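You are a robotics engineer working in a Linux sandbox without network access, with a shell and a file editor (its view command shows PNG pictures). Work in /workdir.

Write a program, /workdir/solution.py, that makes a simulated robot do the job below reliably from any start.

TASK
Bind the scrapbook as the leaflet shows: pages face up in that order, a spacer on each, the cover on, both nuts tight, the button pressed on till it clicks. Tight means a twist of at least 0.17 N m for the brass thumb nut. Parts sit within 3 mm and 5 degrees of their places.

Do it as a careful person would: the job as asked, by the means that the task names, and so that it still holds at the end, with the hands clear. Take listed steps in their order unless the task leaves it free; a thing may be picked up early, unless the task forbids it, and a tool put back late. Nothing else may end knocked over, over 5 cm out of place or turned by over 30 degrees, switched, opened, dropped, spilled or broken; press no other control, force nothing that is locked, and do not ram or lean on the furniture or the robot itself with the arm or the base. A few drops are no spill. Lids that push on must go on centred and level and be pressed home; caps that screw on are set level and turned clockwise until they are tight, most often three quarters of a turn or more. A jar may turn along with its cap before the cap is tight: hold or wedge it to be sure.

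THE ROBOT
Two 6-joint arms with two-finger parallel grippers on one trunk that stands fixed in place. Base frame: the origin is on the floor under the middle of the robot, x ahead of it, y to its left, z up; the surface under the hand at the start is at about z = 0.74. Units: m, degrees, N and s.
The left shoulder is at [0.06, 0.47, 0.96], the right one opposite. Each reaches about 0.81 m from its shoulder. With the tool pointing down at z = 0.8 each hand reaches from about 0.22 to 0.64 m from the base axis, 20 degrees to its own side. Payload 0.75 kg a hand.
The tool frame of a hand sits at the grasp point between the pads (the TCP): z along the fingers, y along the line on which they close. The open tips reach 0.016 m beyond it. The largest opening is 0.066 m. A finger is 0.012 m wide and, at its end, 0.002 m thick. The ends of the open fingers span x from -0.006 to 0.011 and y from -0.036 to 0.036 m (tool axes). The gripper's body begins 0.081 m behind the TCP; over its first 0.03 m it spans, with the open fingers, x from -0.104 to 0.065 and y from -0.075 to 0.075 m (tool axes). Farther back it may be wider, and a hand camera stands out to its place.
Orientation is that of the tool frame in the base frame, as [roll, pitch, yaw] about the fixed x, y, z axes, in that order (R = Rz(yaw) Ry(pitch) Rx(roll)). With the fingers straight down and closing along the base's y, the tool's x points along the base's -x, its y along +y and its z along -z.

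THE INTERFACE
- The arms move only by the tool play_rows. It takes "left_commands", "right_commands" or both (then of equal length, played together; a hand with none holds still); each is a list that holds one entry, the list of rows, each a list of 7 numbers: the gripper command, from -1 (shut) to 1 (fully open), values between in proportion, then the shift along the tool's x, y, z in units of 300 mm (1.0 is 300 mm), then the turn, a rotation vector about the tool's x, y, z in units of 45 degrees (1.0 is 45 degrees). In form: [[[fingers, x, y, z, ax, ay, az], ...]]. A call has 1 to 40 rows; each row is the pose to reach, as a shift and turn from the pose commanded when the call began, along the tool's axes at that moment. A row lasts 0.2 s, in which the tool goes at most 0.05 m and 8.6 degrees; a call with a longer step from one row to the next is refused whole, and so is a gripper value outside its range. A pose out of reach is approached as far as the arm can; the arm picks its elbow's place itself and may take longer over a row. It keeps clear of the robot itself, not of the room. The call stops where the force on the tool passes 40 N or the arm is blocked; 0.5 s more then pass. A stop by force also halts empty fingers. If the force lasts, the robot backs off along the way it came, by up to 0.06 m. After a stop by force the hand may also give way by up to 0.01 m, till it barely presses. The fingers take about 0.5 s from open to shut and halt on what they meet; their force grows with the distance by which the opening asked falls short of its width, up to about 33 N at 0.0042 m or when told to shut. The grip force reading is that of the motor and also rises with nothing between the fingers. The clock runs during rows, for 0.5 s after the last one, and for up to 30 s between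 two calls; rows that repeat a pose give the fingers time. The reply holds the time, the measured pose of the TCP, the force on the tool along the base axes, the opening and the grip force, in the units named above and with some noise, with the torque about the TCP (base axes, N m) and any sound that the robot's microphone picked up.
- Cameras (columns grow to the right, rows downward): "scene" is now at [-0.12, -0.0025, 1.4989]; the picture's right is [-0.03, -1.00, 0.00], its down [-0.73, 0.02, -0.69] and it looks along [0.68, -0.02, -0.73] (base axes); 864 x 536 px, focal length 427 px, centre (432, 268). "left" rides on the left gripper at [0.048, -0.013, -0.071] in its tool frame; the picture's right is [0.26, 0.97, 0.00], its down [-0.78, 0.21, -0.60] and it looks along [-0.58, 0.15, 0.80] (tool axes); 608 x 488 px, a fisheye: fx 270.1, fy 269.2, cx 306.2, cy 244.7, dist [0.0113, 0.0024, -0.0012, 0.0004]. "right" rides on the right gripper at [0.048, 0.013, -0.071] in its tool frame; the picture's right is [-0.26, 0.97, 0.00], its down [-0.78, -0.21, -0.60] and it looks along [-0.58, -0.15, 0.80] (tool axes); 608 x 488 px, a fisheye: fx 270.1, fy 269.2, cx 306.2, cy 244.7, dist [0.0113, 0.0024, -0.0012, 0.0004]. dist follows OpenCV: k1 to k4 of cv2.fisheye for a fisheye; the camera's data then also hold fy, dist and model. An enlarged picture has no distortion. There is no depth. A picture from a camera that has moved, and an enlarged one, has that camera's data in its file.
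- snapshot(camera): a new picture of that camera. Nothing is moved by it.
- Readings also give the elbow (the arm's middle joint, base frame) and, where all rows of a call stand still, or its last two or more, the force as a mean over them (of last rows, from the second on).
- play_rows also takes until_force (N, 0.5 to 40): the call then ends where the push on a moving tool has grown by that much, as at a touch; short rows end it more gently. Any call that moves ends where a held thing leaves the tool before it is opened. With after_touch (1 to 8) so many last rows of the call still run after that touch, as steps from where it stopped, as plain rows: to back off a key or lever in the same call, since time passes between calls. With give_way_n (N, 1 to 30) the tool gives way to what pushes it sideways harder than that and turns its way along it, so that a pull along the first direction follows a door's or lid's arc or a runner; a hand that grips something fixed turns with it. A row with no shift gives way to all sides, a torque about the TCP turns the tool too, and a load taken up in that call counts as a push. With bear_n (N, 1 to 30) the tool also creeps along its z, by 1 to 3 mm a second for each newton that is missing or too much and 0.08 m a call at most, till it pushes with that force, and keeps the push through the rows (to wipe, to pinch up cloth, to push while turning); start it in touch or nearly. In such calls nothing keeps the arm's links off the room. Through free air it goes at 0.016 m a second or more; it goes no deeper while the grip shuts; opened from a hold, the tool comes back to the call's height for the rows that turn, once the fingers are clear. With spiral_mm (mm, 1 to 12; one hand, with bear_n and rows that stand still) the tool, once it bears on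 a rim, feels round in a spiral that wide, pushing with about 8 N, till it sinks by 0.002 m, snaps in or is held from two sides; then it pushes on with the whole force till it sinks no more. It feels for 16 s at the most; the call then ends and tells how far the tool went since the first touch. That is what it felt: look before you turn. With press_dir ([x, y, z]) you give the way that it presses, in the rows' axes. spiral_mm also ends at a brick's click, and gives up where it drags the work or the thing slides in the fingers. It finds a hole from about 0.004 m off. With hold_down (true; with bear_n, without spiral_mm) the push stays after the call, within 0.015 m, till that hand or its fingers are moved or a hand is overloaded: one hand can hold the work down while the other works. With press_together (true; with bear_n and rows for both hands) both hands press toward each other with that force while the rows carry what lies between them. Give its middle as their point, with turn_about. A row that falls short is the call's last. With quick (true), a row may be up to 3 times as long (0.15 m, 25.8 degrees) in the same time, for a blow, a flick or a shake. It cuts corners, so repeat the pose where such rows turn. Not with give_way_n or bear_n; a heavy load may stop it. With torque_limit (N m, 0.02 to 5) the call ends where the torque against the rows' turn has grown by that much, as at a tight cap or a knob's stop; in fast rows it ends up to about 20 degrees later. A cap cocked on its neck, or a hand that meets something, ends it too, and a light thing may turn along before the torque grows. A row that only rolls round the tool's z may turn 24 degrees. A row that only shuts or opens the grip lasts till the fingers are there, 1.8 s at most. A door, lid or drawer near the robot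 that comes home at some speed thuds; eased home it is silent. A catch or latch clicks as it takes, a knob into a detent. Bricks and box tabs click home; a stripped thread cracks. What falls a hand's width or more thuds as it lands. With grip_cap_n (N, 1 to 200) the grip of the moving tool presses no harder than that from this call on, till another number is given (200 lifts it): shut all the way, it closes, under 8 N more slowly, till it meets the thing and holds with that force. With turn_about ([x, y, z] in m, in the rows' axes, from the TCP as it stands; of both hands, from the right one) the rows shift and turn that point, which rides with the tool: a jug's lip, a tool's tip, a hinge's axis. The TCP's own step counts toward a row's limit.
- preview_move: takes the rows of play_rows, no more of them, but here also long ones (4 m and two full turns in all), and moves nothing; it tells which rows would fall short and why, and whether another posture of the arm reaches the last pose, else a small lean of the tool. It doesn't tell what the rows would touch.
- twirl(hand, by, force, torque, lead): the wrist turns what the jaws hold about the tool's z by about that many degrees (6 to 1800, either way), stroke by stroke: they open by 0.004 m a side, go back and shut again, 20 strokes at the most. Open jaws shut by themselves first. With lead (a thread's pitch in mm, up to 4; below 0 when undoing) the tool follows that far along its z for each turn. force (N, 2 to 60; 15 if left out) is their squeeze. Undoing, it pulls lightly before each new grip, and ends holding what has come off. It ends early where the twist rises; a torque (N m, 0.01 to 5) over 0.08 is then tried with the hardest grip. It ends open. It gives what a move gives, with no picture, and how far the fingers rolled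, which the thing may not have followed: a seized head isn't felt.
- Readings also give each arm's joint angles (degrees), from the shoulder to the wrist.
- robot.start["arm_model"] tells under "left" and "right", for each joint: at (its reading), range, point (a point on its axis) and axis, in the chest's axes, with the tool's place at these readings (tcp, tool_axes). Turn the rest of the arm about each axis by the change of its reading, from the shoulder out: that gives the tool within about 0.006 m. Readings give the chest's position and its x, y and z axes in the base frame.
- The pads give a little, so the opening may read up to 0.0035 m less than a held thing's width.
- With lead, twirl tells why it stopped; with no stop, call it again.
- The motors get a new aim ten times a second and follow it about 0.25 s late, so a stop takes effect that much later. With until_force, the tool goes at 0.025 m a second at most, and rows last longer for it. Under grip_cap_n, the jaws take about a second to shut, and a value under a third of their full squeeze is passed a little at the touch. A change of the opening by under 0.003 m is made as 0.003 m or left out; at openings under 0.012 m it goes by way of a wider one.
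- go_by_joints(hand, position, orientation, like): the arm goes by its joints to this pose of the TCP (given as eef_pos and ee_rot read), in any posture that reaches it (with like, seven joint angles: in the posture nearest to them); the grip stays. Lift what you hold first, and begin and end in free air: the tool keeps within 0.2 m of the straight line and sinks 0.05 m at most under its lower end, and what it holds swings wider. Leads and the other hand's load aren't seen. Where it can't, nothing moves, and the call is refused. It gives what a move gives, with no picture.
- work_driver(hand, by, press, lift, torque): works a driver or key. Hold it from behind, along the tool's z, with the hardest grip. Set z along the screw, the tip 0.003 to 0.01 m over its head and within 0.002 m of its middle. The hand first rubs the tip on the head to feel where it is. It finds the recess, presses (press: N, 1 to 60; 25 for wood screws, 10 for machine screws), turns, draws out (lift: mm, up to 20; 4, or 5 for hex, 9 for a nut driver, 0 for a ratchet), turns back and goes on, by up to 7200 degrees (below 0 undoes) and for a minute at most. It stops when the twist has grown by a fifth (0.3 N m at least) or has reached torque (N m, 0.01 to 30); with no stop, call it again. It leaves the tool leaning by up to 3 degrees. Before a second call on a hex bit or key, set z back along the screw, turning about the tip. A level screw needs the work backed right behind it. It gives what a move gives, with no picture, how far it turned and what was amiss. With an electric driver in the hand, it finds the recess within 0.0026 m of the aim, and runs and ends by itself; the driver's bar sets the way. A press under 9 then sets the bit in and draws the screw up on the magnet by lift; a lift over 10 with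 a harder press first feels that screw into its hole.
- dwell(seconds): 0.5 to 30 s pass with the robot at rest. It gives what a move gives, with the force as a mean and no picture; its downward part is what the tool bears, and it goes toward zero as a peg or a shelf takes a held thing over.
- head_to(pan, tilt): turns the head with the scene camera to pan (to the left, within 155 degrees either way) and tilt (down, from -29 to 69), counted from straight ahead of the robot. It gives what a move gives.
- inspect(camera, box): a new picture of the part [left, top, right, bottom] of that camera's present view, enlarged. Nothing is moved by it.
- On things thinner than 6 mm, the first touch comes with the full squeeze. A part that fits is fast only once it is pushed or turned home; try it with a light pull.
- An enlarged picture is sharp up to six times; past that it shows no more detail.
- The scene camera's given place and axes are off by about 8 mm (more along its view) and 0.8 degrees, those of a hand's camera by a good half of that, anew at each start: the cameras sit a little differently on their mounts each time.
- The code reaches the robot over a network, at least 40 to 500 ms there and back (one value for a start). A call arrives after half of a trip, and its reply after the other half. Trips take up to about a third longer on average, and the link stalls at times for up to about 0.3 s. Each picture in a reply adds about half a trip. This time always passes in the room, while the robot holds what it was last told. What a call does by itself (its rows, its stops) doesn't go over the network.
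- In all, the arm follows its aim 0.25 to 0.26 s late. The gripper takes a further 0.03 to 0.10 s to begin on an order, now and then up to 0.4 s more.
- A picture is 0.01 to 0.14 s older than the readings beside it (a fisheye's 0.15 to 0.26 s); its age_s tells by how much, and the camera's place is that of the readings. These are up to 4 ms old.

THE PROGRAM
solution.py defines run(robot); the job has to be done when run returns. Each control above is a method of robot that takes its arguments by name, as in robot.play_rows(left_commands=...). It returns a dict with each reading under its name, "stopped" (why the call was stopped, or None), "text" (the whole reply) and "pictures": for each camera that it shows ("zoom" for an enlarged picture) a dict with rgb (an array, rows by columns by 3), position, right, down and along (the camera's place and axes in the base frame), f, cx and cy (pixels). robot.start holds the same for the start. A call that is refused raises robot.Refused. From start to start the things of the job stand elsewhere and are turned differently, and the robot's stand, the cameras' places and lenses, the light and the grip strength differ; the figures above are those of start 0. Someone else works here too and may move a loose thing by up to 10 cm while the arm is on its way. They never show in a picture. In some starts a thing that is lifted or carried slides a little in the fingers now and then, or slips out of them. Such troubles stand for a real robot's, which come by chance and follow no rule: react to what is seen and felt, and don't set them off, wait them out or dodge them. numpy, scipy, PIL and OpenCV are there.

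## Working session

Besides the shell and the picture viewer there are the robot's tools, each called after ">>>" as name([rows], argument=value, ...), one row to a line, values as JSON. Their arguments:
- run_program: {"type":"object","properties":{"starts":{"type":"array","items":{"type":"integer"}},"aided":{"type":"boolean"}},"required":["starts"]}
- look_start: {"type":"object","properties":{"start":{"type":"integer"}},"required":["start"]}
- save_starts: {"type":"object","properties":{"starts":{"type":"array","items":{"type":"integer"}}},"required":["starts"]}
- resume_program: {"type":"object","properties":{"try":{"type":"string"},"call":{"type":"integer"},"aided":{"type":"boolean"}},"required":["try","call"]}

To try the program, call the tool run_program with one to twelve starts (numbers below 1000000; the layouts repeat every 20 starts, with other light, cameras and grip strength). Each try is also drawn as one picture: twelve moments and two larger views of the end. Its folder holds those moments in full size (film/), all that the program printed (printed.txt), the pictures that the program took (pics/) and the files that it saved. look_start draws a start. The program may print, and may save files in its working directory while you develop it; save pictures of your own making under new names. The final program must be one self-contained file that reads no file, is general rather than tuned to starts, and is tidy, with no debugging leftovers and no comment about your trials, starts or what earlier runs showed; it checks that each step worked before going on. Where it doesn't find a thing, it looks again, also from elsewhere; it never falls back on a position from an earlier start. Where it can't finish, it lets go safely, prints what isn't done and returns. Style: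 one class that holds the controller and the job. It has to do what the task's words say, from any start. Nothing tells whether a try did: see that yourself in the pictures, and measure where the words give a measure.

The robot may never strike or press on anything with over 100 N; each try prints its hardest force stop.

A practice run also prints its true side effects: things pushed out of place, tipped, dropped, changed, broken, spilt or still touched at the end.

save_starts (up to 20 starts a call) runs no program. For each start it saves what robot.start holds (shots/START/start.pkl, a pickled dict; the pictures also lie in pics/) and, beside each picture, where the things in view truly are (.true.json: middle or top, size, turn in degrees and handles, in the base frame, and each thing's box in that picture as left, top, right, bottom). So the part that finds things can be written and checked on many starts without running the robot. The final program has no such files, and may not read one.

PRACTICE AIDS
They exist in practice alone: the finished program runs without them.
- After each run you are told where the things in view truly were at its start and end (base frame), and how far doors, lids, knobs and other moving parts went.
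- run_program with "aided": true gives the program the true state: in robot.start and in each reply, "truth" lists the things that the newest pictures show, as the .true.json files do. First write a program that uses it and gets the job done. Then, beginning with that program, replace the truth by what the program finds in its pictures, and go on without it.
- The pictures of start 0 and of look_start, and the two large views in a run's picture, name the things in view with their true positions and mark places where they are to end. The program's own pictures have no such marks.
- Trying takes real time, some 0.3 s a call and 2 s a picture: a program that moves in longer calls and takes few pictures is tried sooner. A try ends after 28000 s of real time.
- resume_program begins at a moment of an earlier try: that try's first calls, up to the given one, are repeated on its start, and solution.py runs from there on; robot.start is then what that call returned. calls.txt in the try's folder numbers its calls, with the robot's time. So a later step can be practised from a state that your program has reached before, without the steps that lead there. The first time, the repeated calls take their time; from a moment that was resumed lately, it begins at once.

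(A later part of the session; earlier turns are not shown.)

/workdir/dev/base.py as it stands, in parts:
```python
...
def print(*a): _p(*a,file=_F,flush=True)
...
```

```bash
cd /workdir; python3 - <<'E'
import json,cv2,numpy as np
TR={n:(t,T) for n,t,T in map(json.loads,open('runs/041_start134/truth.txt'))}
for n in sorted(TR):
    if 400<=n<=411:
        for x in TR[n][1]:
            if abs(x['centre'][1]-.157)<.07 : print(n,x['name'],np.round(np.array(x['centre'])*1e3,1),x.get('yaw'),x.get('tilt'))
a=cv2.imread('runs/041_start134/d410_sightspacer.jpg');b=cv2.imread('runs/041_start134/d403_survey.jpg');print(b.shape)
b=b[b.shape[0]//2-300:b.shape[0]//2+188,b.shape[1]//2-600:b.shape[1]//2+8]
cv2.imwrite('/tmp/a.png',np.hstack([a,b]))
E
```

```text
400 green leaf page [507. 161. 760.] -91.0 0
400 spacer strip [508. 220. 762.] 90.0 0
400 red heart page [508. 159. 771.] -91.0 0
400 spacer strip [508. 220. 784.] 90.0 0
400 blue domino page [506. 160. 782.] -91.0 0
400 spacer strip [509. 219. 773.] -91.0 0
400 yellow house page [507. 160. 793.] -90.0 0
400 spacer strip [439. 163. 757.] 0.0 13
400 brass thumb nut [384. 116. 757.] -170.0 0
400 back cover with posts [507. 160. 788.] -91.0 0
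400 glue book project board [447. 161. 749.] -91.0 0
401 green leaf page [507. 161. 760.] -91.0 0
401 spacer strip [508. 220. 762.] 90.0 0
401 red heart page [508. 159. 771.] -91.0 0
401 spacer strip [508. 220. 784.] 90.0 0
401 blue domino page [506. 160. 782.] -91.0 0
401 spacer strip [509. 219. 773.] -91.0 0
401 yellow house page [507. 160. 793.] -90.0 0
401 spacer strip [439. 163. 757.] 0.0 13
401 brass thumb nut [384. 116. 757.] -170.0 0
402 green leaf page [507. 161. 760.] -91.0 0
402 spacer strip [508. 220. 762.] 90.0 0
402 red heart page [508. 159. 771.] -91.0 0
402 spacer strip [508. 220. 784.] 90.0 0
402 blue domino page [506. 160. 782.] -91.0 0
402 spacer strip [509. 219. 773.] -91.0 0
402 yellow house page [507. 160. 793.] -90.0 0
402 spacer strip [439. 163. 757.] 0.0 13
402 brass thumb nut [384. 116. 757.] -170.0 0
403 green leaf page [507. 161. 760.] -91.0 0
403 spacer strip [508. 220. 762.] 90.0 0
403 red heart page [508. 159. 771.] -91.0 0
403 spacer strip [508. 220. 784.] 90.0 0
403 blue domino page [506. 160. 782.] -91.0 0
403 spacer strip [509. 219. 773.] -91.0 0
403 yellow house page [507. 160. 793.] -90.0 0
403 spacer strip [439. 163. 757.] 0.0 13
403 brass thumb nut [384. 116. 757.] -170.0 0
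404 green leaf page [507. 161. 760.] -91.0 0
404 spacer strip [508. 220. 762.] 90.0 0
404 red heart page [508. 159. 771.] -91.0 0
404 spacer strip [508. 220. 784.] 90.0 0
404 blue domino page [506. 160. 782.] -91.0 0
404 spacer strip [509. 219. 773.] -91.0 0
404 yellow house page [507. 160. 793.] -90.0 0
404 spacer strip [439. 163. 757.] 0.0 13
404 brass thumb nut [384. 116. 757.] -170.0 0
404 glue book project board [447. 161. 749.] -91.0 0
404 back cover with posts [507. 160. 788.] -91.0 0
405 green leaf page [507. 161. 760.] -91.0 0
405 spacer strip [508. 220. 762.] 90.0 0
405 red heart page [508. 159. 771.] -91.0 0
405 spacer strip [508. 220. 784.] 90.0 0
405 blue domino page [506. 160. 782.] -91.0 0
405 spacer strip [509. 219. 773.] -91.0 0
405 yellow house page [507. 160. 793.] -90.0 0
405 spacer strip [439. 163. 757.] 0.0 13
405 brass thumb nut [384. 116. 757.] -170.0 0
405 glue book project board [447. 161. 749.] -91.0 0
405 back cover with posts [507. 160. 788.] -91.0 0
406 green leaf page [507. 161. 760.] -91.0 0
406 spacer strip [508. 220. 762.] 90.0 0
406 red heart page [508. 159. 771.] -91.0 0
406 spacer strip [508. 220. 784.] 90.0 0
406 blue domino page [506. 160. 782.] -91.0 0
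406 spacer strip [509. 219. 773.] -91.0 0
406 yellow house page [507. 160. 793.] -90.0 0
406 spacer strip [439. 163. 757.] 0.0 13
406 brass thumb nut [384. 116. 757.] -170.0 0
406 glue book project board [447. 161. 749.] -91.0 0
406 back cover with posts [507. 160. 788.] -91.0 0
407 green leaf page [507. 161. 760.] -91.0 0
407 spacer strip [508. 220. 762.] 90.0 0
407 red heart page [508. 159. 771.] -91.0 0
407 spacer strip [508. 220. 784.] 90.0 0
407 blue domino page [506. 160. 782.] -91.0 0
407 spacer strip [509. 219. 773.] -91.0 0
407 yellow house page [507. 160. 793.] -90.0 0
407 spacer strip [439. 163. 757.] 0.0 13
407 brass thumb nut [384. 116. 757.] -170.0 0
407 glue book project board [447. 161. 749.] -91.0 0
407 back cover with posts [507. 160. 788.] -91.0 0
408 green leaf page [507. 161. 760.] -91.0 0
408 spacer strip [508. 220. 762.] 90.0 0
408 red heart page [508. 159. 771.] -91.0 0
408 spacer strip [508. 220. 784.] 90.0 0
408 blue domino page [506. 160. 782.] -91.0 0
408 spacer strip [509. 219. 773.] -91.0 0
408 yellow house page [507. 160. 793.] -90.0 0
408 spacer strip [439. 163. 757.] 0.0 13
408 brass thumb nut [384. 116. 757.] -170.0 0
408 glue book project board [447. 161. 749.] -91.0 0
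408 back cover with posts [507. 160. 788.] -91.0 0
409 green leaf page [507. 161. 760.] -91.0 0
409 spacer strip [508. 220. 762.] 90.0 0
409 red heart page [508. 159. 771.] -91.0 0
409 spacer strip [508. 220. 784.] 90.0 0
409 blue domino page [506. 160. 782.] -91.0 0
409 spacer strip [509. 219. 773.] -91.0 0
409 yellow house page [507. 160. 793.] -90.0 0
409 spacer strip [439. 163. 757.] 0.0 13
409 brass thumb nut [384. 116. 757.] -170.0 0
409 glue book project board [447. 161. 749.] -91.0 0
409 back cover with posts [507. 160. 788.] -91.0 0
410 green leaf page [507. 161. 760.] -91.0 0
410 spacer strip [508. 220. 762.] 90.0 0
410 red heart page [508. 159. 771.] -91.0 0
410 spacer strip [508. 220. 784.] 90.0 0
410 blue domino page [506. 160. 782.] -91.0 0
410 spacer strip [509. 219. 773.] -91.0 0
410 yellow house page [507. 160. 793.] -90.0 0
410 spacer strip [439. 163. 757.] 0.0 13
410 brass thumb nut [384. 116. 757.] -170.0 0
410 glue book project board [447. 161. 749.] -91.0 0
410 back cover with posts [507. 160. 788.] -91.0 0
411 green leaf page [506. 161. 760.] -91.0 0
411 spacer strip [507. 220. 762.] 90.0 0
411 red heart page [507. 160. 771.] -90.0 0
411 spacer strip [507. 220. 784.] 89.0 1
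411 blue domino page [505. 160. 782.] -91.0 0
411 spacer strip [507. 220. 773.] -90.0 0
411 yellow house page [505. 160. 794.] -91.0 4
411 spacer strip [439. 163. 757.] -1.0 13
411 brass thumb nut [384. 116. 757.] -170.0 0
411 glue book project board [447. 161. 749.] -91.0 0
411 back cover with posts [507. 160. 788.] -91.0 0
(536, 1728, 3)Traceback (most recent call last):
  File "<stdin>", line 9, in <module>
    return _nx.concatenate(arrs, 1, dtype=dtype, casting=casting)
           ~~~~~~~~~~~~~~~^^^^^^^^^^^^^^^^^^^^^^^^^^^^^^^^^^^^^^^
ValueError: all the input array dimensions except for the concatenation axis must match exactly, but along dimension 0, the array at index 0 has size 488 and the array at index 1 has size 0
```

View /tmp/a.png

```text
The path /tmp/a.png does not exist. Please provide a valid path.
```

```bash
cd /workdir; cat src/25_plan.py src/05_parts.py
```

```text
# ---------------------------------------------------------------- grasps and free room

PAD, NUT_PAD = 0.004, 0.001
# What it costs to lay a part down and take it anew, beside the costs of grasps.
HOP = 5
WRIST = 0.20
EASY_REACH, FULL_REACH, ARM_LENGTH = 0.545, 0.585, 0.606
# Sheets are taken by their raised decoration: its middle, its width and the turn of its flats.
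HANDLES = {'green': (0.012, 0, 0.054, 0), 'red': (0.012, 0.008, 0.042, 0), 'blue': (0.012, 0, 0.048, 0),
           'yellow': (0.012, -0.007, 0.034, 0), 'pink': (0.012, 0, 0.039, -22.5), 'cover': (0.010, 0.016, 0.052, 0)}
WIDTHS = {name: handle[2] for name, handle in HANDLES.items()} | {'spacer': SPACER[1], 'nut': NUT[0], 'button': BUTTON[0]}
# The box round each kind of part: its size and the height of its middle in the part's frame.
BOXES = dict.fromkeys(SHEETS, ((*SHEET[:2], 0.010), -0.005)) | {
    'spacer': (SPACER, 0), 'nut': ((0.021, 0.021, NUT[1]), -NUT[1] / 2), 'button': ((0.023, 0.023, BUTTON[1]), -BUTTON[1] / 2)}
DECORATION = (pose((0.012, 0, 0)), (0.056, 0.064, 2 * RELIEF - 0.002))
# For each lean of the tool on a round part, the tilt at which it can be laid down: an upset one is turned by quarters.
LAYING = {0: 0, 35: 0, 55: 15, -45: -10, 145: 100, 90: 90, -90: -90, 115: 90, -115: -90, 180: 180, 160: 180, -160: -180}
UPSET = 40 * DEG
# The robot's own stand, the pegs on the board, the two risers under a sheet and the rails round the book.
STAND = (pose((0.0, 0, 0.73)), (0.354, 1.4, 0.2))
PEGS = ((-0.085, 0.0), (-0.085, 0.06))
RISERS = [(pose((x, 0, -0.0115)), (0.008, 0.07, 0.014)) for x in (-0.035, 0.04)]
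RAILS = (0.162, 0.122)
# Where on the board the rails hold the back cover.
FRAME = flat((0.06, 0, SHEET[2]), -np.pi / 2)
# Where both hands reach the board best, and how far from a spot a part is no longer in the way.
PASSING, ROOM = (0.35, 0.0), 0.12


def box_of(kind, at):
    size, middle = BOXES[kind]
    return at @ pose((0, 0, middle)), size


def corners_of(box):
    frame, size = box
    return carry(frame, np.array([(x, y, z) for z in (-0.5, 0.5) for x, y in oblong(1, 1)]) * size)


def clearance(points, boxes):
    """The least distance from the points to the boxes; below zero where one lies inside."""
    least = 1.0
    for frame, size in boxes:
        beyond = np.abs((points - frame[:3, 3]) @ frame[:3, :3]) - np.array(size) / 2
        least = min(least, (np.linalg.norm(np.maximum(beyond, 0), axis=1) + np.minimum(beyond.max(axis=1), 0)).min())
    return least


def hand_points(opening):
    """Points on the fingers, the gripper's body and its camera, in the tool frame."""
    heights = np.array([0, 0.004, 0.008, 0.013, 0.02, 0.03, 0.04, 0.05, 0.065, 0.08])
    back, front, thick = (np.interp(heights, np.array(FINGER)[:, 0], column) for column in np.array(FINGER)[:, 1:].T)
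    fingers = [np.c_[back + (front - back) * across, side * (opening / 2 + thick * out), TIP - heights]
               for across in (0, 0.5, 1) for out in (0, 0.5, 1) for side in (-1, 1)]
    body = grid(0.169, 0.15, -0.02, 6) - (0, 0, 0.081)
    camera = grid(0.0, 0.06, 0.064, 3) - (0, 0, 0.058)
    return np.vstack([*fingers, body, camera])


def shoulder(arm):
    return arm.base[:3, 3] + arm.errors[6:9]


def stretch(arm, tools):
    """The distance from the shoulder to the wrist, for one tool pose or an array of them."""
    return np.linalg.norm(tools[..., :3, 3] - WRIST * tools[..., :3, 2] - shoulder(arm), axis=-1)


def within_reach(arm, aim):
    """The aim, drawn towards the shoulder if the arm is too short for it."""
    outward = aim[:3, 3] - WRIST * aim[:3, 2] - arm.base[:3, 3]
    return shifted(aim, *outward * min(0, (ARM_LENGTH - 0.004) / np.linalg.norm(outward) - 1))


def strain(arm, tools):
    """A cost that grows as the arm nears its full reach or the wrist the end of its roll.

    It is infinite beyond those, and where the hand would be in line with the forearm.
    """
    heading = np.arctan2(tools[..., 1, 3] - arm.base[1, 3], tools[..., 0, 3] - arm.base[0, 3])
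    roll = wrapped(np.arctan2(-tools[..., 0, 1], tools[..., 1, 1]) - heading)
    reach = stretch(arm, tools)
    out = np.minimum(reach / ARM_LENGTH, 1)
    forearm = np.stack([out * np.cos(heading), out * np.sin(heading), -np.sqrt(1 - out ** 2)], axis=-1)
    bent = (forearm * tools[..., :3, 2]).sum(axis=-1) < np.cos(22 * DEG)
    cost = 100 * np.maximum(0, reach - EASY_REACH) + 0.25 * roll ** 2
    return np.where(bent & (reach > 0.22) & (reach < FULL_REACH) & (np.abs(roll) < 140 * DEG), cost, np.inf)


def upright(at):
    """A spacer's frame with the upper face on top."""
    return at if at[2, 2] >= 0 else at @ pose(turn=(np.pi, 0, 0))


def levelled(at):
    """The pose without the slight tilts, from flat or from on edge, that are only errors of the fit."""
    roll, pitch, yaw = Rotation.from_matrix(at[:3, :3]).as_euler('xyz')
    off = wrapped(roll, np.pi / 2)
    roll -= off * (abs(off) < (20 if abs(np.sin(roll)) > 0.7 else 5) * DEG)
    return pose(at[:3, 3], Rotation.from_euler('xyz', (roll, pitch * (abs(pitch) > 3 * DEG), yaw)).as_matrix())


def turned(seat):
    """The ways in which a round part may sit there."""
    return [seat @ flat((0, 0, 0), yaw * DEG) for yaw in range(0, 360, 15)]


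def grasps(kind, final, steep=False):
    """Tool poses in the part's frame, each with a cost. The final ones are those that suit setting it in the book."""
    if kind == 'nut' and final:
        return [(hand_down((0, 0, 0.003 - NUT[1] + TIP), yaw * DEG) @ pose((-NUT_PAD, 0, 0)), 0) for yaw in range(0, 360, 15)]
    if kind in ROUND:
        spots = [(0, 0, 0.002 - BOXES[kind][0][2], yaw, 0) for yaw in range(0, 360, 15)]
    elif kind == 'spacer':
        spots = [(x * MM, 0, 0.0015 - SPACER[2] / 2, yaw, abs(x) / 12) for x in range(-40, 41, 8) for yaw in (0, 180)
                 if abs(x) < 25 or not final]
    else:
        x, y, _, turn = HANDLES[kind]
        spots = [(x, y, 0.0015, yaw + turn, 0) for yaw in ((90,) if final else (90, 270))]
    leans = (0,) if kind == 'button' and final else (0, 12, 20, 27, 35)
    if kind in SHEETS and steep and not final:
        leans += (-15, -30, -45)
    return [(hand_down((x, y, z + 0.005 * abs(np.sin(lean * DEG))), yaw * DEG, lean * DEG) @ pose((-PAD, 0, -TIP)),
             cost + abs(lean) / 20) for x, y, z, yaw, cost in spots for lean in leans]


def righting_grasps():
    """Tool poses on a round part that is upset, each with a cost."""
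    return [(hand_down((0, 0, -KNURL / 2), yaw * DEG, lean * DEG) @ pose((-PAD, 0, (0.001 if abs(lean) > 130 else 0.004) - TIP)),
             abs(tilt) / 20) for lean, tilt in LAYING.items() for yaw in range(0, 360, 15) if tilt]


def rest_for(kind, grip):
    """The pose over level ground at which a part that is held with that grip is let go."""
    if kind not in ROUND:
        return pose((0, 0, SPACER[2] / 2 if kind == 'spacer' else SHEET[2]))
    lean = min(LAYING, key=lambda lean: abs(wrapped(lean * DEG - np.arctan2(-grip[2, 0], -grip[2, 2]))))
    return lying(kind, grip[:3, 1] * (1, 1, 0) / np.linalg.norm(grip[:2, 1]), LAYING[lean] * DEG)


def best_grasp(arm, kind, at, boxes, seats=()):
    """The cheapest way for the arm to take the part and, if there are seats, to set it in one. None costs infinitely."""
    best = Record(cost=np.inf, arm=arm, seats=seats)
    upset = kind in ROUND and tilt_of(at) > UPSET and not seats
    for opening in (WIDTHS[kind] + 0.014, WIDTHS[kind] + 0.008):
        points = hand_points(min(opening, OPEN))
        for grasp, cost in righting_grasps() if upset else grasps(kind, len(seats) > 0, tilt_of(at) > 15 * DEG):
            tool = at @ grasp
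            cost += strain(arm, tool) + 60 * (WIDTHS[kind] + 0.014 - opening) + 10 * abs(tool[2, 1]) * upset
            cost += min((2 * strain(arm, seat @ grasp) for seat in seats), default=0)
            if cost < best.cost and tool[2, 2] < -0.5:
                room = clearance(carry(tool, points), boxes)
                cost += 1000 * max(0, 0.004 - room) if room > -0.002 else np.inf
                if cost < best.cost:
                    best = Record(cost=cost, grip=grasp, opening=opening, arm=arm, seats=seats)
    return best


# ---------------------------------------------------------------- the robot and the kit

TIP = 0.016
# Slices of a finger: height over the tip, back and front (tool x), thickness.
FINGER = [(0.0, -0.001, 0.009, 0.002), (0.040, -0.006, 0.018, 0.018), (0.050, -0.007, 0.021, 0.042),
          (0.080, -0.012, 0.026, 0.048)]
# Edges are sought in brightness and two colour differences; weaker ones than FAINT count little.
CONTRAST = np.array([[0.35, 0.9, 0.0], [0.45, -0.9, 0.7], [0.2, 0.0, -0.7]], np.float32)
FAINT = 4.0

# Heights are counted from the project board, whose top is set to BOARD_TOP.
BOARD_TOP = 0.751
BOARD = (0.30, 0.86, 0.011)
TABLE_TOP = BOARD_TOP - BOARD[2]
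SHEET = (0.140, 0.100, 0.003)
SPACER = (0.100, 0.020, 0.008)
NUT = (0.024, 0.013)
KNURL = 0.009
BUTTON = (0.026, 0.010)
RISER = 0.007
# In a sheet's frame, x runs from the spine to the fore edge and the origin is in the middle of its face.
SPINE = -0.060
# Up to there, a page's paper is darker by that much.
HINGE, HINGE_SHADE = -0.043, 0.66
HOLE_OFFSET = 0.030
POST_TOP = 0.071
RELIEF = 0.008
LABEL = (0.052, 0.032, 0.010, 0.016)
STUD = (0.010, -0.026, 0.007)

# Tints: hue, its tolerance, range of saturation, range of brightness.
TINTS = {'green': (120, 35, (0.35, 1), (30, 255)), 'red': (358, 9, (0.6, 1), (50, 255)),
         'blue': (225, 25, (0.45, 1), (30, 255)), 'yellow': (47, 8, (0.65, 1), (70, 255)),
         'pink': (341, 17, (0.3, 0.75), (70, 255)), 'cover': (0, 180, (0, 0.6), (0, 70)),
         'board': (36, 14, (0.25, 0.7), (70, 255)), 'spacer': (28, 12, (0.35, 0.95), (20, 255)),
         'nut': (39, 9, (0.66, 1), (70, 255)), 'button': (16, 9, (0.72, 1), (90, 255))}
WOOD = np.array([183.0, 154.0, 112.0])
CASTS = [(1, 1, 1), (0.96, 1, 1.09), (1.04, 1, 0.92), (1, 0.94, 1), (1, 1.06, 1)]
PAPER = {'green': (75, 142, 61), 'red': (195, 68, 66), 'blue': (56, 83, 155), 'yellow': (213, 185, 66),
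         'pink': (208, 133, 152), 'cover': (69, 63, 56)}
# On the leaflet: the colours of the pages, and where the steps that add a page are, as angles of sight.
INKS = {'green': (0.56, 0.93, 0.46), 'red': (0.95, 0.31, 0.29), 'blue': (0.43, 0.55, 0.94), 'yellow': (0.96, 0.76, 0.24)}
STEPS = np.array([(0, 0), (1, 0), (2, 0), (0, 1), (1, 1)]) * (0.117, 0.077)
PAGES = ('green', 'red', 'blue', 'yellow', 'pink')
SHEETS = (*PAGES, 'cover')
ROUND = ('nut', 'button')
# The point of each kind of part that has to meet the posts or the stud.
HOLES = dict.fromkeys(SHEETS, (SPINE, 0, 0)) | {'spacer': (0, 0, 0), 'nut': (0, 0, -NUT[1]), 'button': (0, 0, -BUTTON[1])}
RESTING = dict.fromkeys(SHEETS, BOARD_TOP + RISER + SHEET[2]) | {'spacer': BOARD_TOP + SPACER[2] / 2}
NAMES = {name: name + ' page' for name in PAGES} | {name: name for name in ('cover', 'spacer', 'nut', 'button')}
```

```bash
cd /workdir; cat > dev/chg.py <<'E'
"""when a thing's true pose changed: chg.py RUN name [mm]"""
import sys,json,numpy as np
run,name=sys.argv[1:3];tol=float(sys.argv[3]) if len(sys.argv)>3 else 1.5;last=None
for n,t,T in map(json.loads,open(run+'/truth.txt')):
    for x in T:
        if name in x['name']:
            v=np.r_[np.array(x['centre'])*1e3,x['yaw'],x['tilt']]
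            if last is None or np.abs(v-last).max()>tol: print(n,v.round());last=v
E
python3 dev/chg.py runs/041_start137 'back cover' | tail -n +14 | head -20; sed -n '/^336 /,/^395 /p' runs/041_start137/out.txt | cut -c1-150 | grep -v choose; echo; python3 dev/chg.py runs/041_start140 'back cover' | tail -n +10 | head -30;  grep -E "STOP|EXC|LOST|SLID|missed|HEARD|survey|hop|nudge|behind|tighten|book moved|will drop|DROP|checkpoint" runs/041_start140/out.txt | cut -c1-150
```

```text
370 [500. 155. 804. -83.  14.]
375 [499. 163. 795. -82.   5.]
376 [498. 163. 796. -83.   3.]
377 [500. 161. 792. -86.   0.]
389 [505. 159. 791. -86.   2.]
422 [506. 157. 791. -87.   2.]
424 [502. 160. 791. -87.   2.]
440 [504. 160. 791. -87.   2.]
444 [502. 161. 791. -88.   2.]
463 [500. 161. 790. -89.   2.]
479 [498. 162. 790. -90.   2.]
522 [502. 160. 791. -90.   2.]
530 [500. 162. 790. -90.   2.]
597 [502. 161. 790. -90.   2.]
629 [505. 161. 790. -91.   2.]
634 [507. 161. 790. -91.   2.]
959 [505. 161. 790. -89.   2.]
963 [504. 161. 790. -91.   2.]
964 [502. 161. 790. -91.   2.]
1013 [500. 162. 790. -90.   2.]
336 survey t 614 [451.6 155.7] -0.2 gr0 re0 bl0 ye1 pi1 co1 sp3 nu2 bu1 
336   hop button left [427.9 168.7 761.1] [332.6 496.  761. ]
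340   sight button sh 0.75 n 60 at [427.2 168.2 761. ] d [-0.7 -0.6 -0.1] [-0.2  0.4  0. ]
344   lowered l miss [-0.  -0.4  0.6] [-0.2  0.3 -0.2]  F [0. 1. 3.] gap 39.8 D 478
348   held button sh 0.86 n 44 at [333.5 493.4 825.4] d [0.  0.4 0.7] [-0.  0. -0.]
353   laid l miss [-0.1  0.6  0.4] [ 0.2 -0.  -0.3]  F [ 2. -0.  3.] gap 24.8 D 277
363   nudge l miss [-10.   -2.3   2.7] [ 0.3  0.8 -1.8]  F [18. -7.  4.] gap 0.0 D 553
364   nudge l miss [-14.1  -6.4  -5.9] [ 0.7  1.3 -2.3]  F [19. -5.  6.] gap 0.0 D 542
365   nudge l miss [ -8.3 -10.5  -1.1] [-0.5  0.3 -0.4]  F [12. -0.  7.] gap 0.0 D 528
366   nudge l miss [-11.6  -8.1  -1.4] [-0.5  0.3 -0.8]  F [15.  1.  7.] gap 0.0 D 521
367   nudge l miss [-9.9 -7.1 -1.5] [-0.3  0.3 -2. ]  F [15.  3.  8.] gap 0.0 D 508
368   nudge l miss [-4.5 -4.1 -1.8] [-0.4  0.4 -0.5]  F [14.  4.  9.] gap 0.0 D 505
374 survey t 688 [451.5 155.7] -0.2 gr0 re0 bl0 ye1 pi1 co1 sp3 nu2 bu1 
381   sight spacer sh 0.72 n 110 at [470.5 242.4 757. ] d [-3.7  4.4  2. ] [-9.4 -4.1 10.7]
384   sight spacer sh 0.98 n 117 at [475.4 243.3 756.9] d [ 4.9  0.8 -0.1] [-2.7  2.9 -0.2]
387   sight spacer sh 0.99 n 151 at [475.2 243.3 756.3] d [-0.2  0.1 -0.6] [ 1.4 -0.3  0.1]
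389   lowered l miss [ -4.5   1.3 -22.3] [ 2.   1.4 -0.3]  F [-5.  4. 19.] gap 33.6 D 373
395 survey t 726 [451.5 155.7] -0.2 gr0 re0 bl0 ye1 pi1 co1 sp3 nu2 bu1 

180 [491. 152. 788. -89.   0.]
181 [490. 166. 788. -89.   0.]
186 [490. 171. 788. -89.   0.]
678 [491. 173. 789. -89.   1.]
680 [495. 177. 800. -97.  16.]
684 [483. 180. 792. -97.   0.]
685 [484. 178. 792. -97.   0.]
686 [484. 176. 792. -96.   0.]
687 [484. 174. 791. -93.   2.]
690 [483. 172. 791. -92.   2.]
694 [482. 172. 790. -90.   2.]
699 [480. 171. 790. -88.   2.]
743 [482. 171. 790. -89.   2.]
776 [484. 172. 790. -90.   2.]
819 [483. 171. 790. -88.   2.]
837 [485. 172. 790. -88.   2.]
906 [487. 171. 790. -89.   2.]
932 [489. 171. 790. -90.   2.]
1058 [488. 172. 790. -88.   2.]
1060 [495. 169. 790. -89.   2.]
1061 [498. 184. 812. -87.  23.]
1062 [519. 173. 799. -89.   8.]
1063 [519. 171. 796. -89.   6.]
1065 [520. 167. 790. -89.   3.]
1092 [518. 159. 790. -89.   3.]
1093 [519. 142. 790. -89.   3.]
1094 [521. 105. 790. -89.   3.]
1095 [520.  91. 790. -89.   3.]
1096 [520.  66. 790. -89.   3.]
1097 [520.  40. 790. -89.   3.]
5 survey t 4 [449.4  23.9] 0.1 gr1 re1 bl1 ye1 pi1 co1 sp5 nu2 bu1 
checkpoint begin 6 t 4.2
checkpoint cal 44 t 93.9
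44   hop spacer right [ 354.6 -394.1  755. ] [329.5 -86.2 755. ]
87 survey t 174 [461.5  24.9] 0.4 gr1 re1 bl1 ye1 pi1 co1 sp5 nu2 bu1 
105 survey t 216 [468.   25.3] 1.0 gr1 re1 bl1 ye1 pi1 co1 sp5 nu2 bu1 
129 survey t 261 [468.   25.3] 1.0 gr1 re1 bl1 ye1 pi1 co1 sp5 nu2 bu1 
129   hop spacer right [ 296.6 -207.   744. ] [ 440.5 -115.2  755. ]
checkpoint gathered 148 t 300.7
167 survey t 339 [450.5  23.5] 1.2 gr1 re1 bl1 ye1 pi1 co1 sp5 nu2 bu1 
185 survey t 375 [444.6 164.4] 1.0 gr1 re1 bl1 ye1 pi1 co1 sp5 nu2 bu1 
checkpoint book 195 t 397.0
checkpoint s04 232 t 454.1
checkpoint s12 263 t 503.7
checkpoint s15 299 t 559.4
checkpoint s23 335 t 614.4
checkpoint s26 371 t 671.3
checkpoint s34 409 t 734.0
409   hop button left [386.5  38.8 761.1] [319.9 442.3 761. ]
429   hop yellow right [522.3 -29.  762. ] [336.4  62.6 754. ]
checkpoint s37 481 t 856.9
checkpoint s45 512 t 902.9
will drop pink
DROP 524 row 5 of 16
  HEARD 524 thud
524   LOST pink [508.3 151.7 887.9]
531 survey t 931 [444.6 164.4] 1.0 gr0 re0 bl0 ye0 pi1 co1 sp1 nu2 bu1 
checkpoint s48 572 t 993.2
572   hop spacer right [ 378.  -166.1  755. ] [327.6  -7.6 755. ]
will drop spacer 0.002690168880693563 -0.06296520987671961
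DROP 612 row 0 of 8
614   LOST spacer [506.1 222.8 886.6]
621 survey t 1084 [444.7 164.4] 1.0 gr0 re0 bl0 ye0 pi0 co1 sp1 nu2 bu1 
621   hop nut left [403.  222.9 764. ] [318.8 502.2 764. ]
643   hop nut left [412.   84.9 764. ] [321.5 342.3 764. ]
671   nudge l miss [4.  8.5 1.6] [0.4 0.2 1.1]  F [  6. -10.   6.] gap 0.0 D 508
672   nudge l miss [6.3 5.8 2.3] [ 0.1 -0.3  1.2]  F [ 4. -9.  5.] gap 0.0 D 497
673   nudge l miss [7.1 2.2 3.9] [ 0.2 -0.6  1. ]  F [  3. -10.   4.] gap 0.0 D 486
674   nudge l miss [7.6 4.5 4. ] [-0.1 -1.1  1. ]  F [  1. -11.   2.] gap 0.0 D 481
675   nudge l miss [7.1 5.9 3.9] [-0.1 -0.7  0.9]  F [ -1. -11.   1.] gap 0.0 D 473
676   nudge l miss [7.3 4.8 3. ] [ 0.  -0.8  1.4]  F [ -3. -13.   0.] gap 0.0 D 465
677   nudge l miss [7.2 5.7 2.8] [-0.1 -0.6  1. ]  F [ -5. -14.   2.] gap 0.0 D 457
678   nudge l miss [7.4 4.6 2.4] [-0.1 -0.6  0.9]  F [ -8. -15.   2.] gap 0.0 D 456
683 survey t 1198 [445.2 164.9] 0.9 gr0 re0 bl0 ye0 pi0 co1 sp1 nu2 bu1 
713   SLID spacer sh 0.99 n 68 at [506.1 224.4 830.6] d [-0.1  0.2 -0.3] [0.2 3.4 0.8]
807 survey t 1398 [445.3 164.8] 0.9 gr0 re0 bl0 ye0 pi0 co1 sp1 nu2 bu1 
877   SLID spacer sh 0.99 n 68 at [506.5 225.9 830.7] d [-0.1  0.  -0.3] [-0.1  3.3 -0.1]
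checkpoint s56 935 t 1591.0
935   hop cover right [ 524.  -198.1  763.3] [338.1  -7.  754. ]
checkpoint s59 987 t 1676.9
will drop nut -0.09123217277503762 0.03683815785015141
DROP 1003 row 0 of 8
1005   LOST nut [470.6 224.  881.3]
1012 survey t 1719 [445.4 164.7] 0.9 gr0 re0 bl0 ye0 pi0 co0 sp0 nu2 bu1 
EXC 1082 a nut is no longer where it was put
1102 survey t 1932 [456.6  18.8] 1.4 gr0 re0 bl0 ye0 pi0 co0 sp0 nu1 bu1 
checkpoint end 1102 t 1931.8
```

```bash
cd /workdir; sed -n '/will drop nut/,$p' runs/041_start141/out.txt | cut -c1-150 | sed 's/; the comm.*//' | head -90; for s in 132 133 135 136 138 139 142 143; do echo == $s; grep -E "STOP.*(force|block)|EXC|nudge|book moved|will drop|missed" runs/041_start$s/out.txt | cut -c1-110; done
```

```text
will drop nut -0.09068268723354861 0.030694750784154554
DROP 789 row 0 of 8
791   LOST nut [482.9 218.1 879.5]
793   sight nut sh 0.25 n 16 at [489.5 225.5 832.4] d [5.3 4.  0.4] [-0.  -0.1 -0. ]
795   sight nut sh 0.23 n 15 at [484.6 222.1 831.9] d [ 0.4  0.6 -0.1] [-0.1 -0.1 -0. ]
799 survey t 1374 [454.1 161.5] 0.3 gr0 re0 bl0 ye0 pi0 co0 sp0 nu2 bu1 
799   choose nut [0.3 0.3 inf]
804   sight nut sh 0.89 n 57 at [542.8 253.  763.9] d [-0.8 -0.4  0. ] [-0.8 -0.1  0. ]
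808   lowered l miss [-1. -2.  1.] [ 0.2 -0.3 -0.1]  F [-2.  3.  4.] gap 37.9 D 532
812   SLID nut sh 0.86 n 32 at [482.2 222.2 877.9] d [0.2 0.2 1. ] [-1.6 -0.8  0. ]
817   settled l miss [ 0.1 -0.2 -0.2] [ 0.  -0.   0.1]  F [ 1. -1.  2.] gap 22.4 D 506
819   held nut sh 0.88 n 30 at [483.9 221.7 847.7] d [ 0.1 -0.  -0.1] [ 0.  0. -0.]
821   at tips l miss [ 0.2  0.  -7.8] [-0.1 -0.2  0.1]  F [-0.  1.  3.] gap 22.4 D 505
823   threaded l miss [-0.3  0.1 -0.1] [-0. -0. -0.]  F [ 2. -1.  5.] gap 22.3 D 504
824   held nut sh 0.81 n 26 at [484.4 221.5 832.2] d [-0.1  0.1  0.1] [-0.  -0.1 -0. ]
824   seated l miss [-0.2  0.   0.8] [-0.  0. -0.]  F [ 2. -1.  5.] gap 22.3 D 504
828   sight nut sh 0.76 n 48 at [484.2 221.3 832.6] d [ 0.  -0.2  0.6] [-0.  -0.1 -0. ]
834   straddle l miss [-0.5  0.   0.1] [ 0.1  0.2 -0. ]  F [0. 0. 1.] gap 34.0 D 500
835   stroke [484.1 222.1 832.9] 164.86065512266947 [ 3.4 -1.5  1.3] 34.4
836   stroke [482.9 222.8 832.1] 165.1343476516787 [-3.3  2.1  0.2] 34.6
837   stroke [482.8 221.3 832.6] 164.86072076385332 [ 4.5 -4.6 -0.5] 33.5
838   stroke [482.6 221.8 832.8] 165.0945035008576 [0.7 0.2 0.2] 33.7
839   stroke [482.2 222.4 833.1] 165.2695902770524 [ 1.3  0.4 -0.4] 33.7
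840   stroke [481.5 222.8 832.7] 165.11516215591843 [ 0.1  0.3 -0.6] 33.8
841   stroke [481.7 222.4 833.7] 165.33130151578177 [ 1.5 -0.8  0. ] 33.8
  STOP 842 play_rows stopped in row 5 (left hand): the torque grew by the amount asked
842   stroke [483.  223.6 833.3] 128.62172110609035 [-4.7  2.3 -0.4] 22.4
854   straddle l miss [0.2 0.7 0.2] [ 0.  -0.1  0. ]  F [-0. -0.  1.] gap 34.0 D 502
862   tighten 25.538453173897977 [  0.  152.8 127.3 258.8 323.3] sag 1.3427387170810157
864   choose nut [1.4 0.  inf]
870   sight nut sh 0.83 n 53 at [422.3 169.2 764.3] d [-0.5 -0.2  0.3] [ 0.2 -0.5  0. ]
874   lowered l miss [-1.   1.   0.1] [-0.   0.2 -0.2]  F [-0. -1.  3.] gap 38.0 D 475
will drop nut -0.031406054910644104 -0.06708997931921454
DROP 879 row 1 of 9
881   LOST nut [543.2 221.8 886.4]
883   sight nut sh 0.22 n 14 at [546.3 218.4 832.1] d [ 2.1 -3.3  0.1] [ 0.1 -0.   0. ]
885   sight nut sh 0.19 n 12 at [536.5 221.1 831.6] d [-7.7 -0.6 -0.4] [-0.   0.1  0. ]
889 survey t 1563 [454.1 161.6] 0.2 gr0 re0 bl0 ye0 pi0 co0 sp0 nu1 bu1 
889   choose nut [1.5 1.5 inf]
894   sight nut sh 0.89 n 57 at [446.6 194.4 764.4] d [-0.5 -0.4  0.4] [ 0.1 -0.4 -0. ]
898   lowered l miss [ 3.5  5.  -5.8] [ 0.1 -0.1 -0.5]  F [-13.   4.  19.] gap 38.0 D 479
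904 survey t 1592 [454.1 161.5] 0.3 gr0 re0 bl0 ye0 pi0 co0 sp0 nu1 bu1 
904   choose nut [1.5 1.5 inf]
908   sight nut sh 0.92 n 58 at [446.6 194.5 764.5] d [-0.5 -0.3  0.5] [ 0.  -0.4 -0. ]
912   lowered l miss [ 2.9  4.8 -5.7] [ 0.1 -0.1 -0.9]  F [-11.   4.  18.] gap 38.0 D 479
918 survey t 1615 [454.1 161.5] 0.3 gr0 re0 bl0 ye0 pi0 co0 sp0 nu1 bu1 
918   choose nut [1.5 1.5 inf]
922   sight nut sh 0.89 n 56 at [446.4 194.6 764.7] d [-0.7 -0.2  0.7] [ 0.1 -0.5  0. ]
926   lowered l miss [ 2.7  3.5 -5.5] [ 0.1  0.4 -0.7]  F [-9.  3. 17.] gap 38.2 D 477
932 survey t 1638 [454.1 161.5] 0.3 gr0 re0 bl0 ye0 pi0 co0 sp0 nu1 bu1 
932   choose nut [1.5 1.5 inf]
936   sight nut sh 0.94 n 60 at [446.6 194.4 764.7] d [-0.6 -0.4  0.7] [ 0.1 -0.5  0. ]
940   lowered l miss [ 2.6  2.5 -5.3] [-0.  -0.1 -0.9]  F [-14.   8.  20.] gap 38.2 D 478
946 survey t 1661 [454.1 161.5] 0.3 gr0 re0 bl0 ye0 pi0 co0 sp0 nu1 bu1 
946   choose nut [1.5 1.5 inf]
951   sight nut sh 0.94 n 60 at [446.5 194.3 764.5] d [-0.7 -0.5  0.5] [ 0.2 -0.4 -0. ]
955   lowered l miss [ 2.1  4.2 -5.5] [-0.   0.1 -1. ]  F [-10.   5.  21.] gap 38.3 D 479
961 survey t 1688 [454.2 161.5] 0.3 gr0 re0 bl0 ye0 pi0 co0 sp0 nu1 bu1 
961   choose nut [1.5 1.7 inf]
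966   sight nut sh 0.94 n 59 at [446.7 194.5 764.7] d [-0.6 -0.3  0.8] [ 0.1 -0.5 -0. ]
970   lowered l miss [ 2.   3.6 -5. ] [-0.1  0.1 -0.9]  F [-12.   5.  20.] gap 38.2 D 479
976 survey t 1714 [454.2 161.5] 0.3 gr0 re0 bl0 ye0 pi0 co0 sp0 nu1 bu1 
976   choose nut [1.5 1.6 inf]
981   sight nut sh 0.92 n 58 at [446.8 194.4 764.6] d [-0.5 -0.4  0.6] [ 0.1 -0.5  0. ]
985   lowered l miss [ 1.9  3.5 -5.2] [ 0.1  0.5 -0.8]  F [-7.  2. 17.] gap 38.3 D 477
991 survey t 1746 [454.2 161.5] 0.2 gr0 re0 bl0 ye0 pi0 co0 sp0 nu1 bu1 
991   choose nut [1.5 1.6 inf]
996   sight nut sh 0.94 n 60 at [446.5 194.4 764.7] d [-0.8 -0.3  0.7] [ 0.1 -0.5 -0. ]
1001   lowered l miss [ 1.6  1.1 -5. ] [-0.3  0.  -1.1]  F [-17.   9.  24.] gap 38.4 D 478
1007 survey t 1773 [454.3 161.4] 0.3 gr0 re0 bl0 ye0 pi0 co0 sp0 nu1 bu1 
1007   choose nut [1.5 1.6 inf]
1011   sight nut sh 0.94 n 60 at [446.7 194.3 764.8] d [-0.6 -0.4  0.8] [ 0.1 -0.4  0. ]
1015   lowered l miss [ 1.6  4.2 -5.3] [ 0.1 -0.1 -1.3]  F [-9.  4. 20.] gap 38.4 D 480
1021 survey t 1795 [454.3 161.4] 0.3 gr0 re0 bl0 ye0 pi0 co0 sp0 nu1 bu1 
1021   choose nut [1.5 1.6 inf]
1025   sight nut sh 0.88 n 56 at [446.6 194.3 764.6] d [-0.6 -0.4  0.6] [ 0.2 -0.4 -0. ]
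1029   lowered l miss [ 1.8  3.5 -5.6] [ 0.3  0.3 -1.2]  F [-10.   4.  17.] gap 38.4 D 478
1035 survey t 1819 [454.3 161.5] 0.3 gr0 re0 bl0 ye0 pi0 co0 sp0 nu1 bu1 
1035   choose nut [1.6 1.6 inf]
1039   sight nut sh 0.97 n 61 at [446.5 194.3 764.7] d [-0.8 -0.4  0.7] [ 0.1 -0.5  0. ]
1044   lowered l miss [ 1.1  3.9 -5. ] [ 0.2  0.1 -1.3]  F [-14.   6.  24.] gap 38.4 D 479
1050 survey t 1849 [454.4 161.4] 0.3 gr0 re0 bl0 ye0 pi0 co0 sp0 nu1 bu1 
1050   choose nut [1.6 1.6 inf]
1054   sight nut sh 0.94 n 59 at [446.8 194.5 764.7] d [-0.6 -0.2  0.7] [ 0.1 -0.5 -0. ]
1058   lowered l miss [ 1.7  4.1 -5.6] [ 0.4  0.3 -1.2]  F [-8.  2. 17.] gap 38.4 D 478
1064 survey t 1871 [454.4 161.4] 0.3 gr0 re0 bl0 ye0 pi0 co0 sp0 nu1 bu1 
EXC 1064 the nut could not be picked up
1072   push l miss [   0.5 -180.3    2.8] [-0.6  0.2 -1.9] [ 10.2 -18.2   0.2] F [ 7. 11.  3.] gap 0.0 D 421
1073   push l miss [   3.7 -170.9    2.5] [-0.8  0.3 -2.5] [ 12.7 -33.8   0.9] F [ 4. 17.  2.] gap 0.0 D 413
1074   push l miss [   2.8 -151.     1.9] [-0.6 -0.2 -1.7] [ 12.1 -39.4   1.3] F [ 4. 20.  0.] gap 0.0 D 410
== 132
will drop nut -0.09098707724674016 0.021570788480370914
will drop nut -0.09036830105582228 -0.0011628021705770754
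== 133
will drop green
will drop spacer 0.00447025415961638 -0.0632230134575951
== 135
will drop spacer -0.013896044936093841 -0.06309920688771695
472   nudge l miss [2.7 8.5 4.4] [-0.2  0.   0.8]  F [ 8. -8.  2.] gap 0.0 D 509
473   nudge l miss [4.6 2.5 4.9] [-0.  -0.2  0.7]  F [ 6. -8.  2.] gap 0.0 D 495
474   nudge l miss [ 2.6 -0.8  4.7] [-0.2 -0.5  0.2]  F [ 5. -8.  0.] gap 0.0 D 487
475   nudge l miss [ 1.7 -0.8  4.6] [-0.  -0.4 -0. ]  F [ 4. -8.  0.] gap 0.0 D 479
476   nudge l miss [ 1.9 -0.6  4.5] [-0.2 -0.6 -0. ]  F [ 5. -7. -1.] gap 0.0 D 472
477   nudge l miss [ 1.6 -1.5  4.5] [-0.3 -0.5 -0.3]  F [ 3. -6. -4.] gap 0.0 D 472
will drop nut 0.01585159659452434 -0.06535472041402142
will drop nut -0.029548783328553752 -0.06624899275219479
will drop button 0.03426800827890312 -0.06971729703723642
== 136
will drop spacer -0.08729603876657066 6.200306279252943e-05
567   nudge l miss [-6.6 -3.7  6.5] [-0.2 -0.1 -0.9]  F [13. -4.  2.] gap 0.0 D 543
568   nudge l miss [-5.4 -3.8  6.1] [-0.6 -0.3 -0.8]  F [13. -2.  1.] gap 0.0 D 532
569   nudge l miss [-5.  -3.6  6.2] [-0.5 -0.6 -0.5]  F [12. -1. -1.] gap 0.0 D 521
570   nudge l miss [-6.2 -3.   5.6] [-0.4 -0.5 -0.3]  F [13. -1. -3.] gap 0.0 D 510
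571   nudge l miss [-6.  -2.1  3.5] [-0.2 -0.5 -0.3]  F [12. -1. -2.] gap 0.0 D 498
572   nudge l miss [-2.5 -1.6  2.4] [-0.   0.  -0.3]  F [10.  1. -2.] gap 0.0 D 494
will drop nut -0.08547033684849106 -0.0019963681561639126
== 138
will drop spacer -0.08378523818581868 0.011233343847988866
320   nudge l miss [-6.5 -1.6  3.8] [ 0.1  0.9 -0.2]  F [11. -4.  2.] gap 0.0 D 549
321   nudge l miss [-6.9 -3.9  3.7] [-0.1  0.3 -0.5]  F [12. -4.  2.] gap 0.0 D 539
322   nudge l miss [-5.9 -4.1  3.8] [-0.3 -0.1 -0.6]  F [11. -3.  2.] gap 0.0 D 528
323   nudge l miss [-3.6 -1.3  3.6] [-0.5 -0.4 -0.4]  F [11. -2.  0.] gap 0.0 D 517
324   nudge l miss [-5.1 -2.1  3.7] [-0.4 -0.7 -0.6]  F [12. -2. -1.] gap 0.0 D 508
325   nudge l miss [-5.1 -1.4  3.5] [-0.2 -0.6 -0.7]  F [10. -2. -2.] gap 0.0 D 496
326   nudge l miss [-3.8  3.4  1.2] [-0.1  0.   0.3]  F [10. -3. -2.] gap 0.0 D 484
327   nudge l miss [-0.2  3.3  0.4] [-0.   0.   0.4]  F [10. -3. -2.] gap 0.0 D 481
will drop yellow
will drop nut -0.09120490233333389 -0.036544272214207564
will drop nut -0.08561544312232683 0.0292152436334281
== 139
will drop spacer 0.009229099483487657 -0.06416262306397455
== 142
will drop blue
will drop spacer -0.0833162606365562 0.0005267837285524812
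544   nudge l miss [-8.2 -5.2  7.1] [-0.1  0.1 -0.9]  F [15. -6.  3.] gap 0.0 D 551
545   nudge l miss [-5.2 -5.   7. ] [-0.4 -0.4 -0.6]  F [14. -3.  2.] gap 0.0 D 539
546   nudge l miss [-5.7 -4.9  7.1] [-0.5 -0.6 -0.9]  F [14. -2.  0.] gap 0.0 D 529
547   nudge l miss [-6.  -4.6  6.1] [-0.8 -0.6 -0.8]  F [14. -0. -1.] gap 0.0 D 519
548   nudge l miss [-7.5 -3.7  4.5] [-0.5 -0.3 -1.3]  F [14. -0. -2.] gap 0.0 D 508
549   nudge l miss [-2.7 -2.6  3.1] [-0.5 -0.3 -0.6]  F [12.  1. -3.] gap 0.0 D 505
== 143
will drop spacer -0.010664801857644084 -0.06983067208297204
will drop blue
will drop button -0.08945711617064377 0.0006972031451237193
```

```bash
cd /workdir; grep -n "STOP" runs/041_start141/out.txt | cut -c1-150; sed -n '/^1075 /,$p' runs/041_start141/out.txt | cut -c1-150 | head -50; grep -n "def hand_down" -A8 src/00_geom.py
```

```text
193:  STOP 491 play_rows stopped in row 7 (left hand): the force on the tool passed its limit at 44 N (the readings are from after the stop); the comm
196:  STOP 497 play_rows stopped in row 9 (left hand): the force on the tool passed its limit at 43 N (the readings are from after the stop); the comm
202:  STOP 512 play_rows stopped in row 8 (left hand): the force on the tool passed its limit at 45 N (the readings are from after the stop); the comm
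208:  STOP 528 play_rows stopped in row 8 (left hand): the force on the tool passed its limit at 46 N (the readings are from after the stop); the comm
214:  STOP 544 play_rows stopped in row 9 (left hand): the force on the tool passed its limit at 41 N (the readings are from after the stop); the comm
220:  STOP 562 play_rows stopped in row 8 (left hand): the force on the tool passed its limit at 46 N (the readings are from after the stop); the comm
223:  STOP 568 play_rows stopped in row 9 (left hand): the force on the tool passed its limit at 46 N (the readings are from after the stop); the comm
333:  STOP 842 play_rows stopped in row 5 (left hand): the torque grew by the amount asked; the commanded pose is now the measured one
1075   push l miss [   1.2 -125.9    1.1] [-0.3 -0.4 -1.1] [ 10.  -39.7   1.2] F [ 1. 19.  7.] gap 0.0 D 406
1076   push l miss [  -1.2 -102.3    0.7] [-0.  -0.1 -0.7] [  6.1 -41.5   1.3] F [ 4. 19.  1.] gap 0.0 D 402
1077   push l miss [ -0.3 -62.7   0.7] [ 0.1 -0.6  1.2] [  3.5 -27.    1.6] F [ 7. 13. -1.] gap 0.0 D 398
1078   push l miss [ -0.8 -51.4   0.5] [-0.3 -0.1 -0.9] [  1.  -40.8   1.6] F [ 6. 18. -3.] gap 0.0 D 394
1079   push l miss [ -0.4 -25.1   0.3] [-0.   0.  -0.2] [ -1.7 -39.6   1.6] F [ 4. 16.  0.] gap 0.0 D 393
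1080   push l miss [2.1 2.4 0.5] [ 0.1 -0.4 -0.1] [ -2.2 -37.2   1.9] F [ 2. 16.  0.] gap 0.0 D 393
1085 survey t 1912 [457.8 -26.1] 0.8 gr0 re0 bl0 ye0 pi0 co0 sp0 nu1 bu1 
1099   draw l miss [20.8 -2.8  1.4] [-0.9 -1.7 -1.4] [  8.7 -23.4   2.6] F [-13.  13.   0.] gap 0.0 D 409
1099   draw r miss [15.   4.2 -2.2] [ 0.6 -0.   2.8] [ 0.  24.  -2.4] F [ -6. -10.   2.] gap 0.0 D 417
1100   draw l miss [ 3.  -2.2  0.9] [-1.  -1.9 -1.5] [  8.8 -27.3   2.5] F [-16.  13.   3.] gap 0.0 D 427
1100   draw r miss [-1.5  5.1 -0.1] [ 0.6 -0.   2.9] [-1.5 27.9 -3.3] F [ -7. -10.   2.] gap 0.0 D 433
1107 survey t 1958 [472.5 -27.2] -0.9 gr0 re0 bl0 ye0 pi0 co0 sp0 nu1 bu1 
1120   draw l miss [ 7.  -3.1  2. ] [-0.8 -1.8 -1.6] [  9.4 -25.5   2.3] F [-12.  12.  -2.] gap 0.0 D 437
1120   draw r miss [ 0.2  4.4 -2.6] [ 0.6 -0.1  2.5] [ 0.6 23.5 -1.9] F [-7. -9.  2.] gap 0.0 D 418
1121   draw l miss [-1.  -3.   0.9] [-0.9 -1.8 -2. ] [  8.4 -29.8   2.2] F [-13.  11.   1.] gap 0.0 D 445
1121   draw r miss [-0.1  4.  -0.9] [ 0.6 -0.5  2.7] [ 0.4 26.4 -3.2] F [ -6. -12.   2.] gap 0.0 D 419
1128 survey t 2002 [479.3 -27.3] -1.9 gr0 re0 bl0 ye0 pi0 co0 sp0 nu1 bu1 
checkpoint end 1128 t 2002.1
wall 07:16:00
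['the nut could not be picked up', 'not fitted: 1 nut, 1 button']
76:def hand_down(position, yaw=0.0, lean=0.0):
77-    """Tool pose with the fingers down, leaning so that they point towards the yaw."""
78-    return flat(position, yaw) @ pose(turn=(0, np.pi - lean, 0))
79-
80-
81-def between(start, end, part):
82-    change = twist_of(inverse(start) @ end)
83-    return start @ step(change * part)
84-
```

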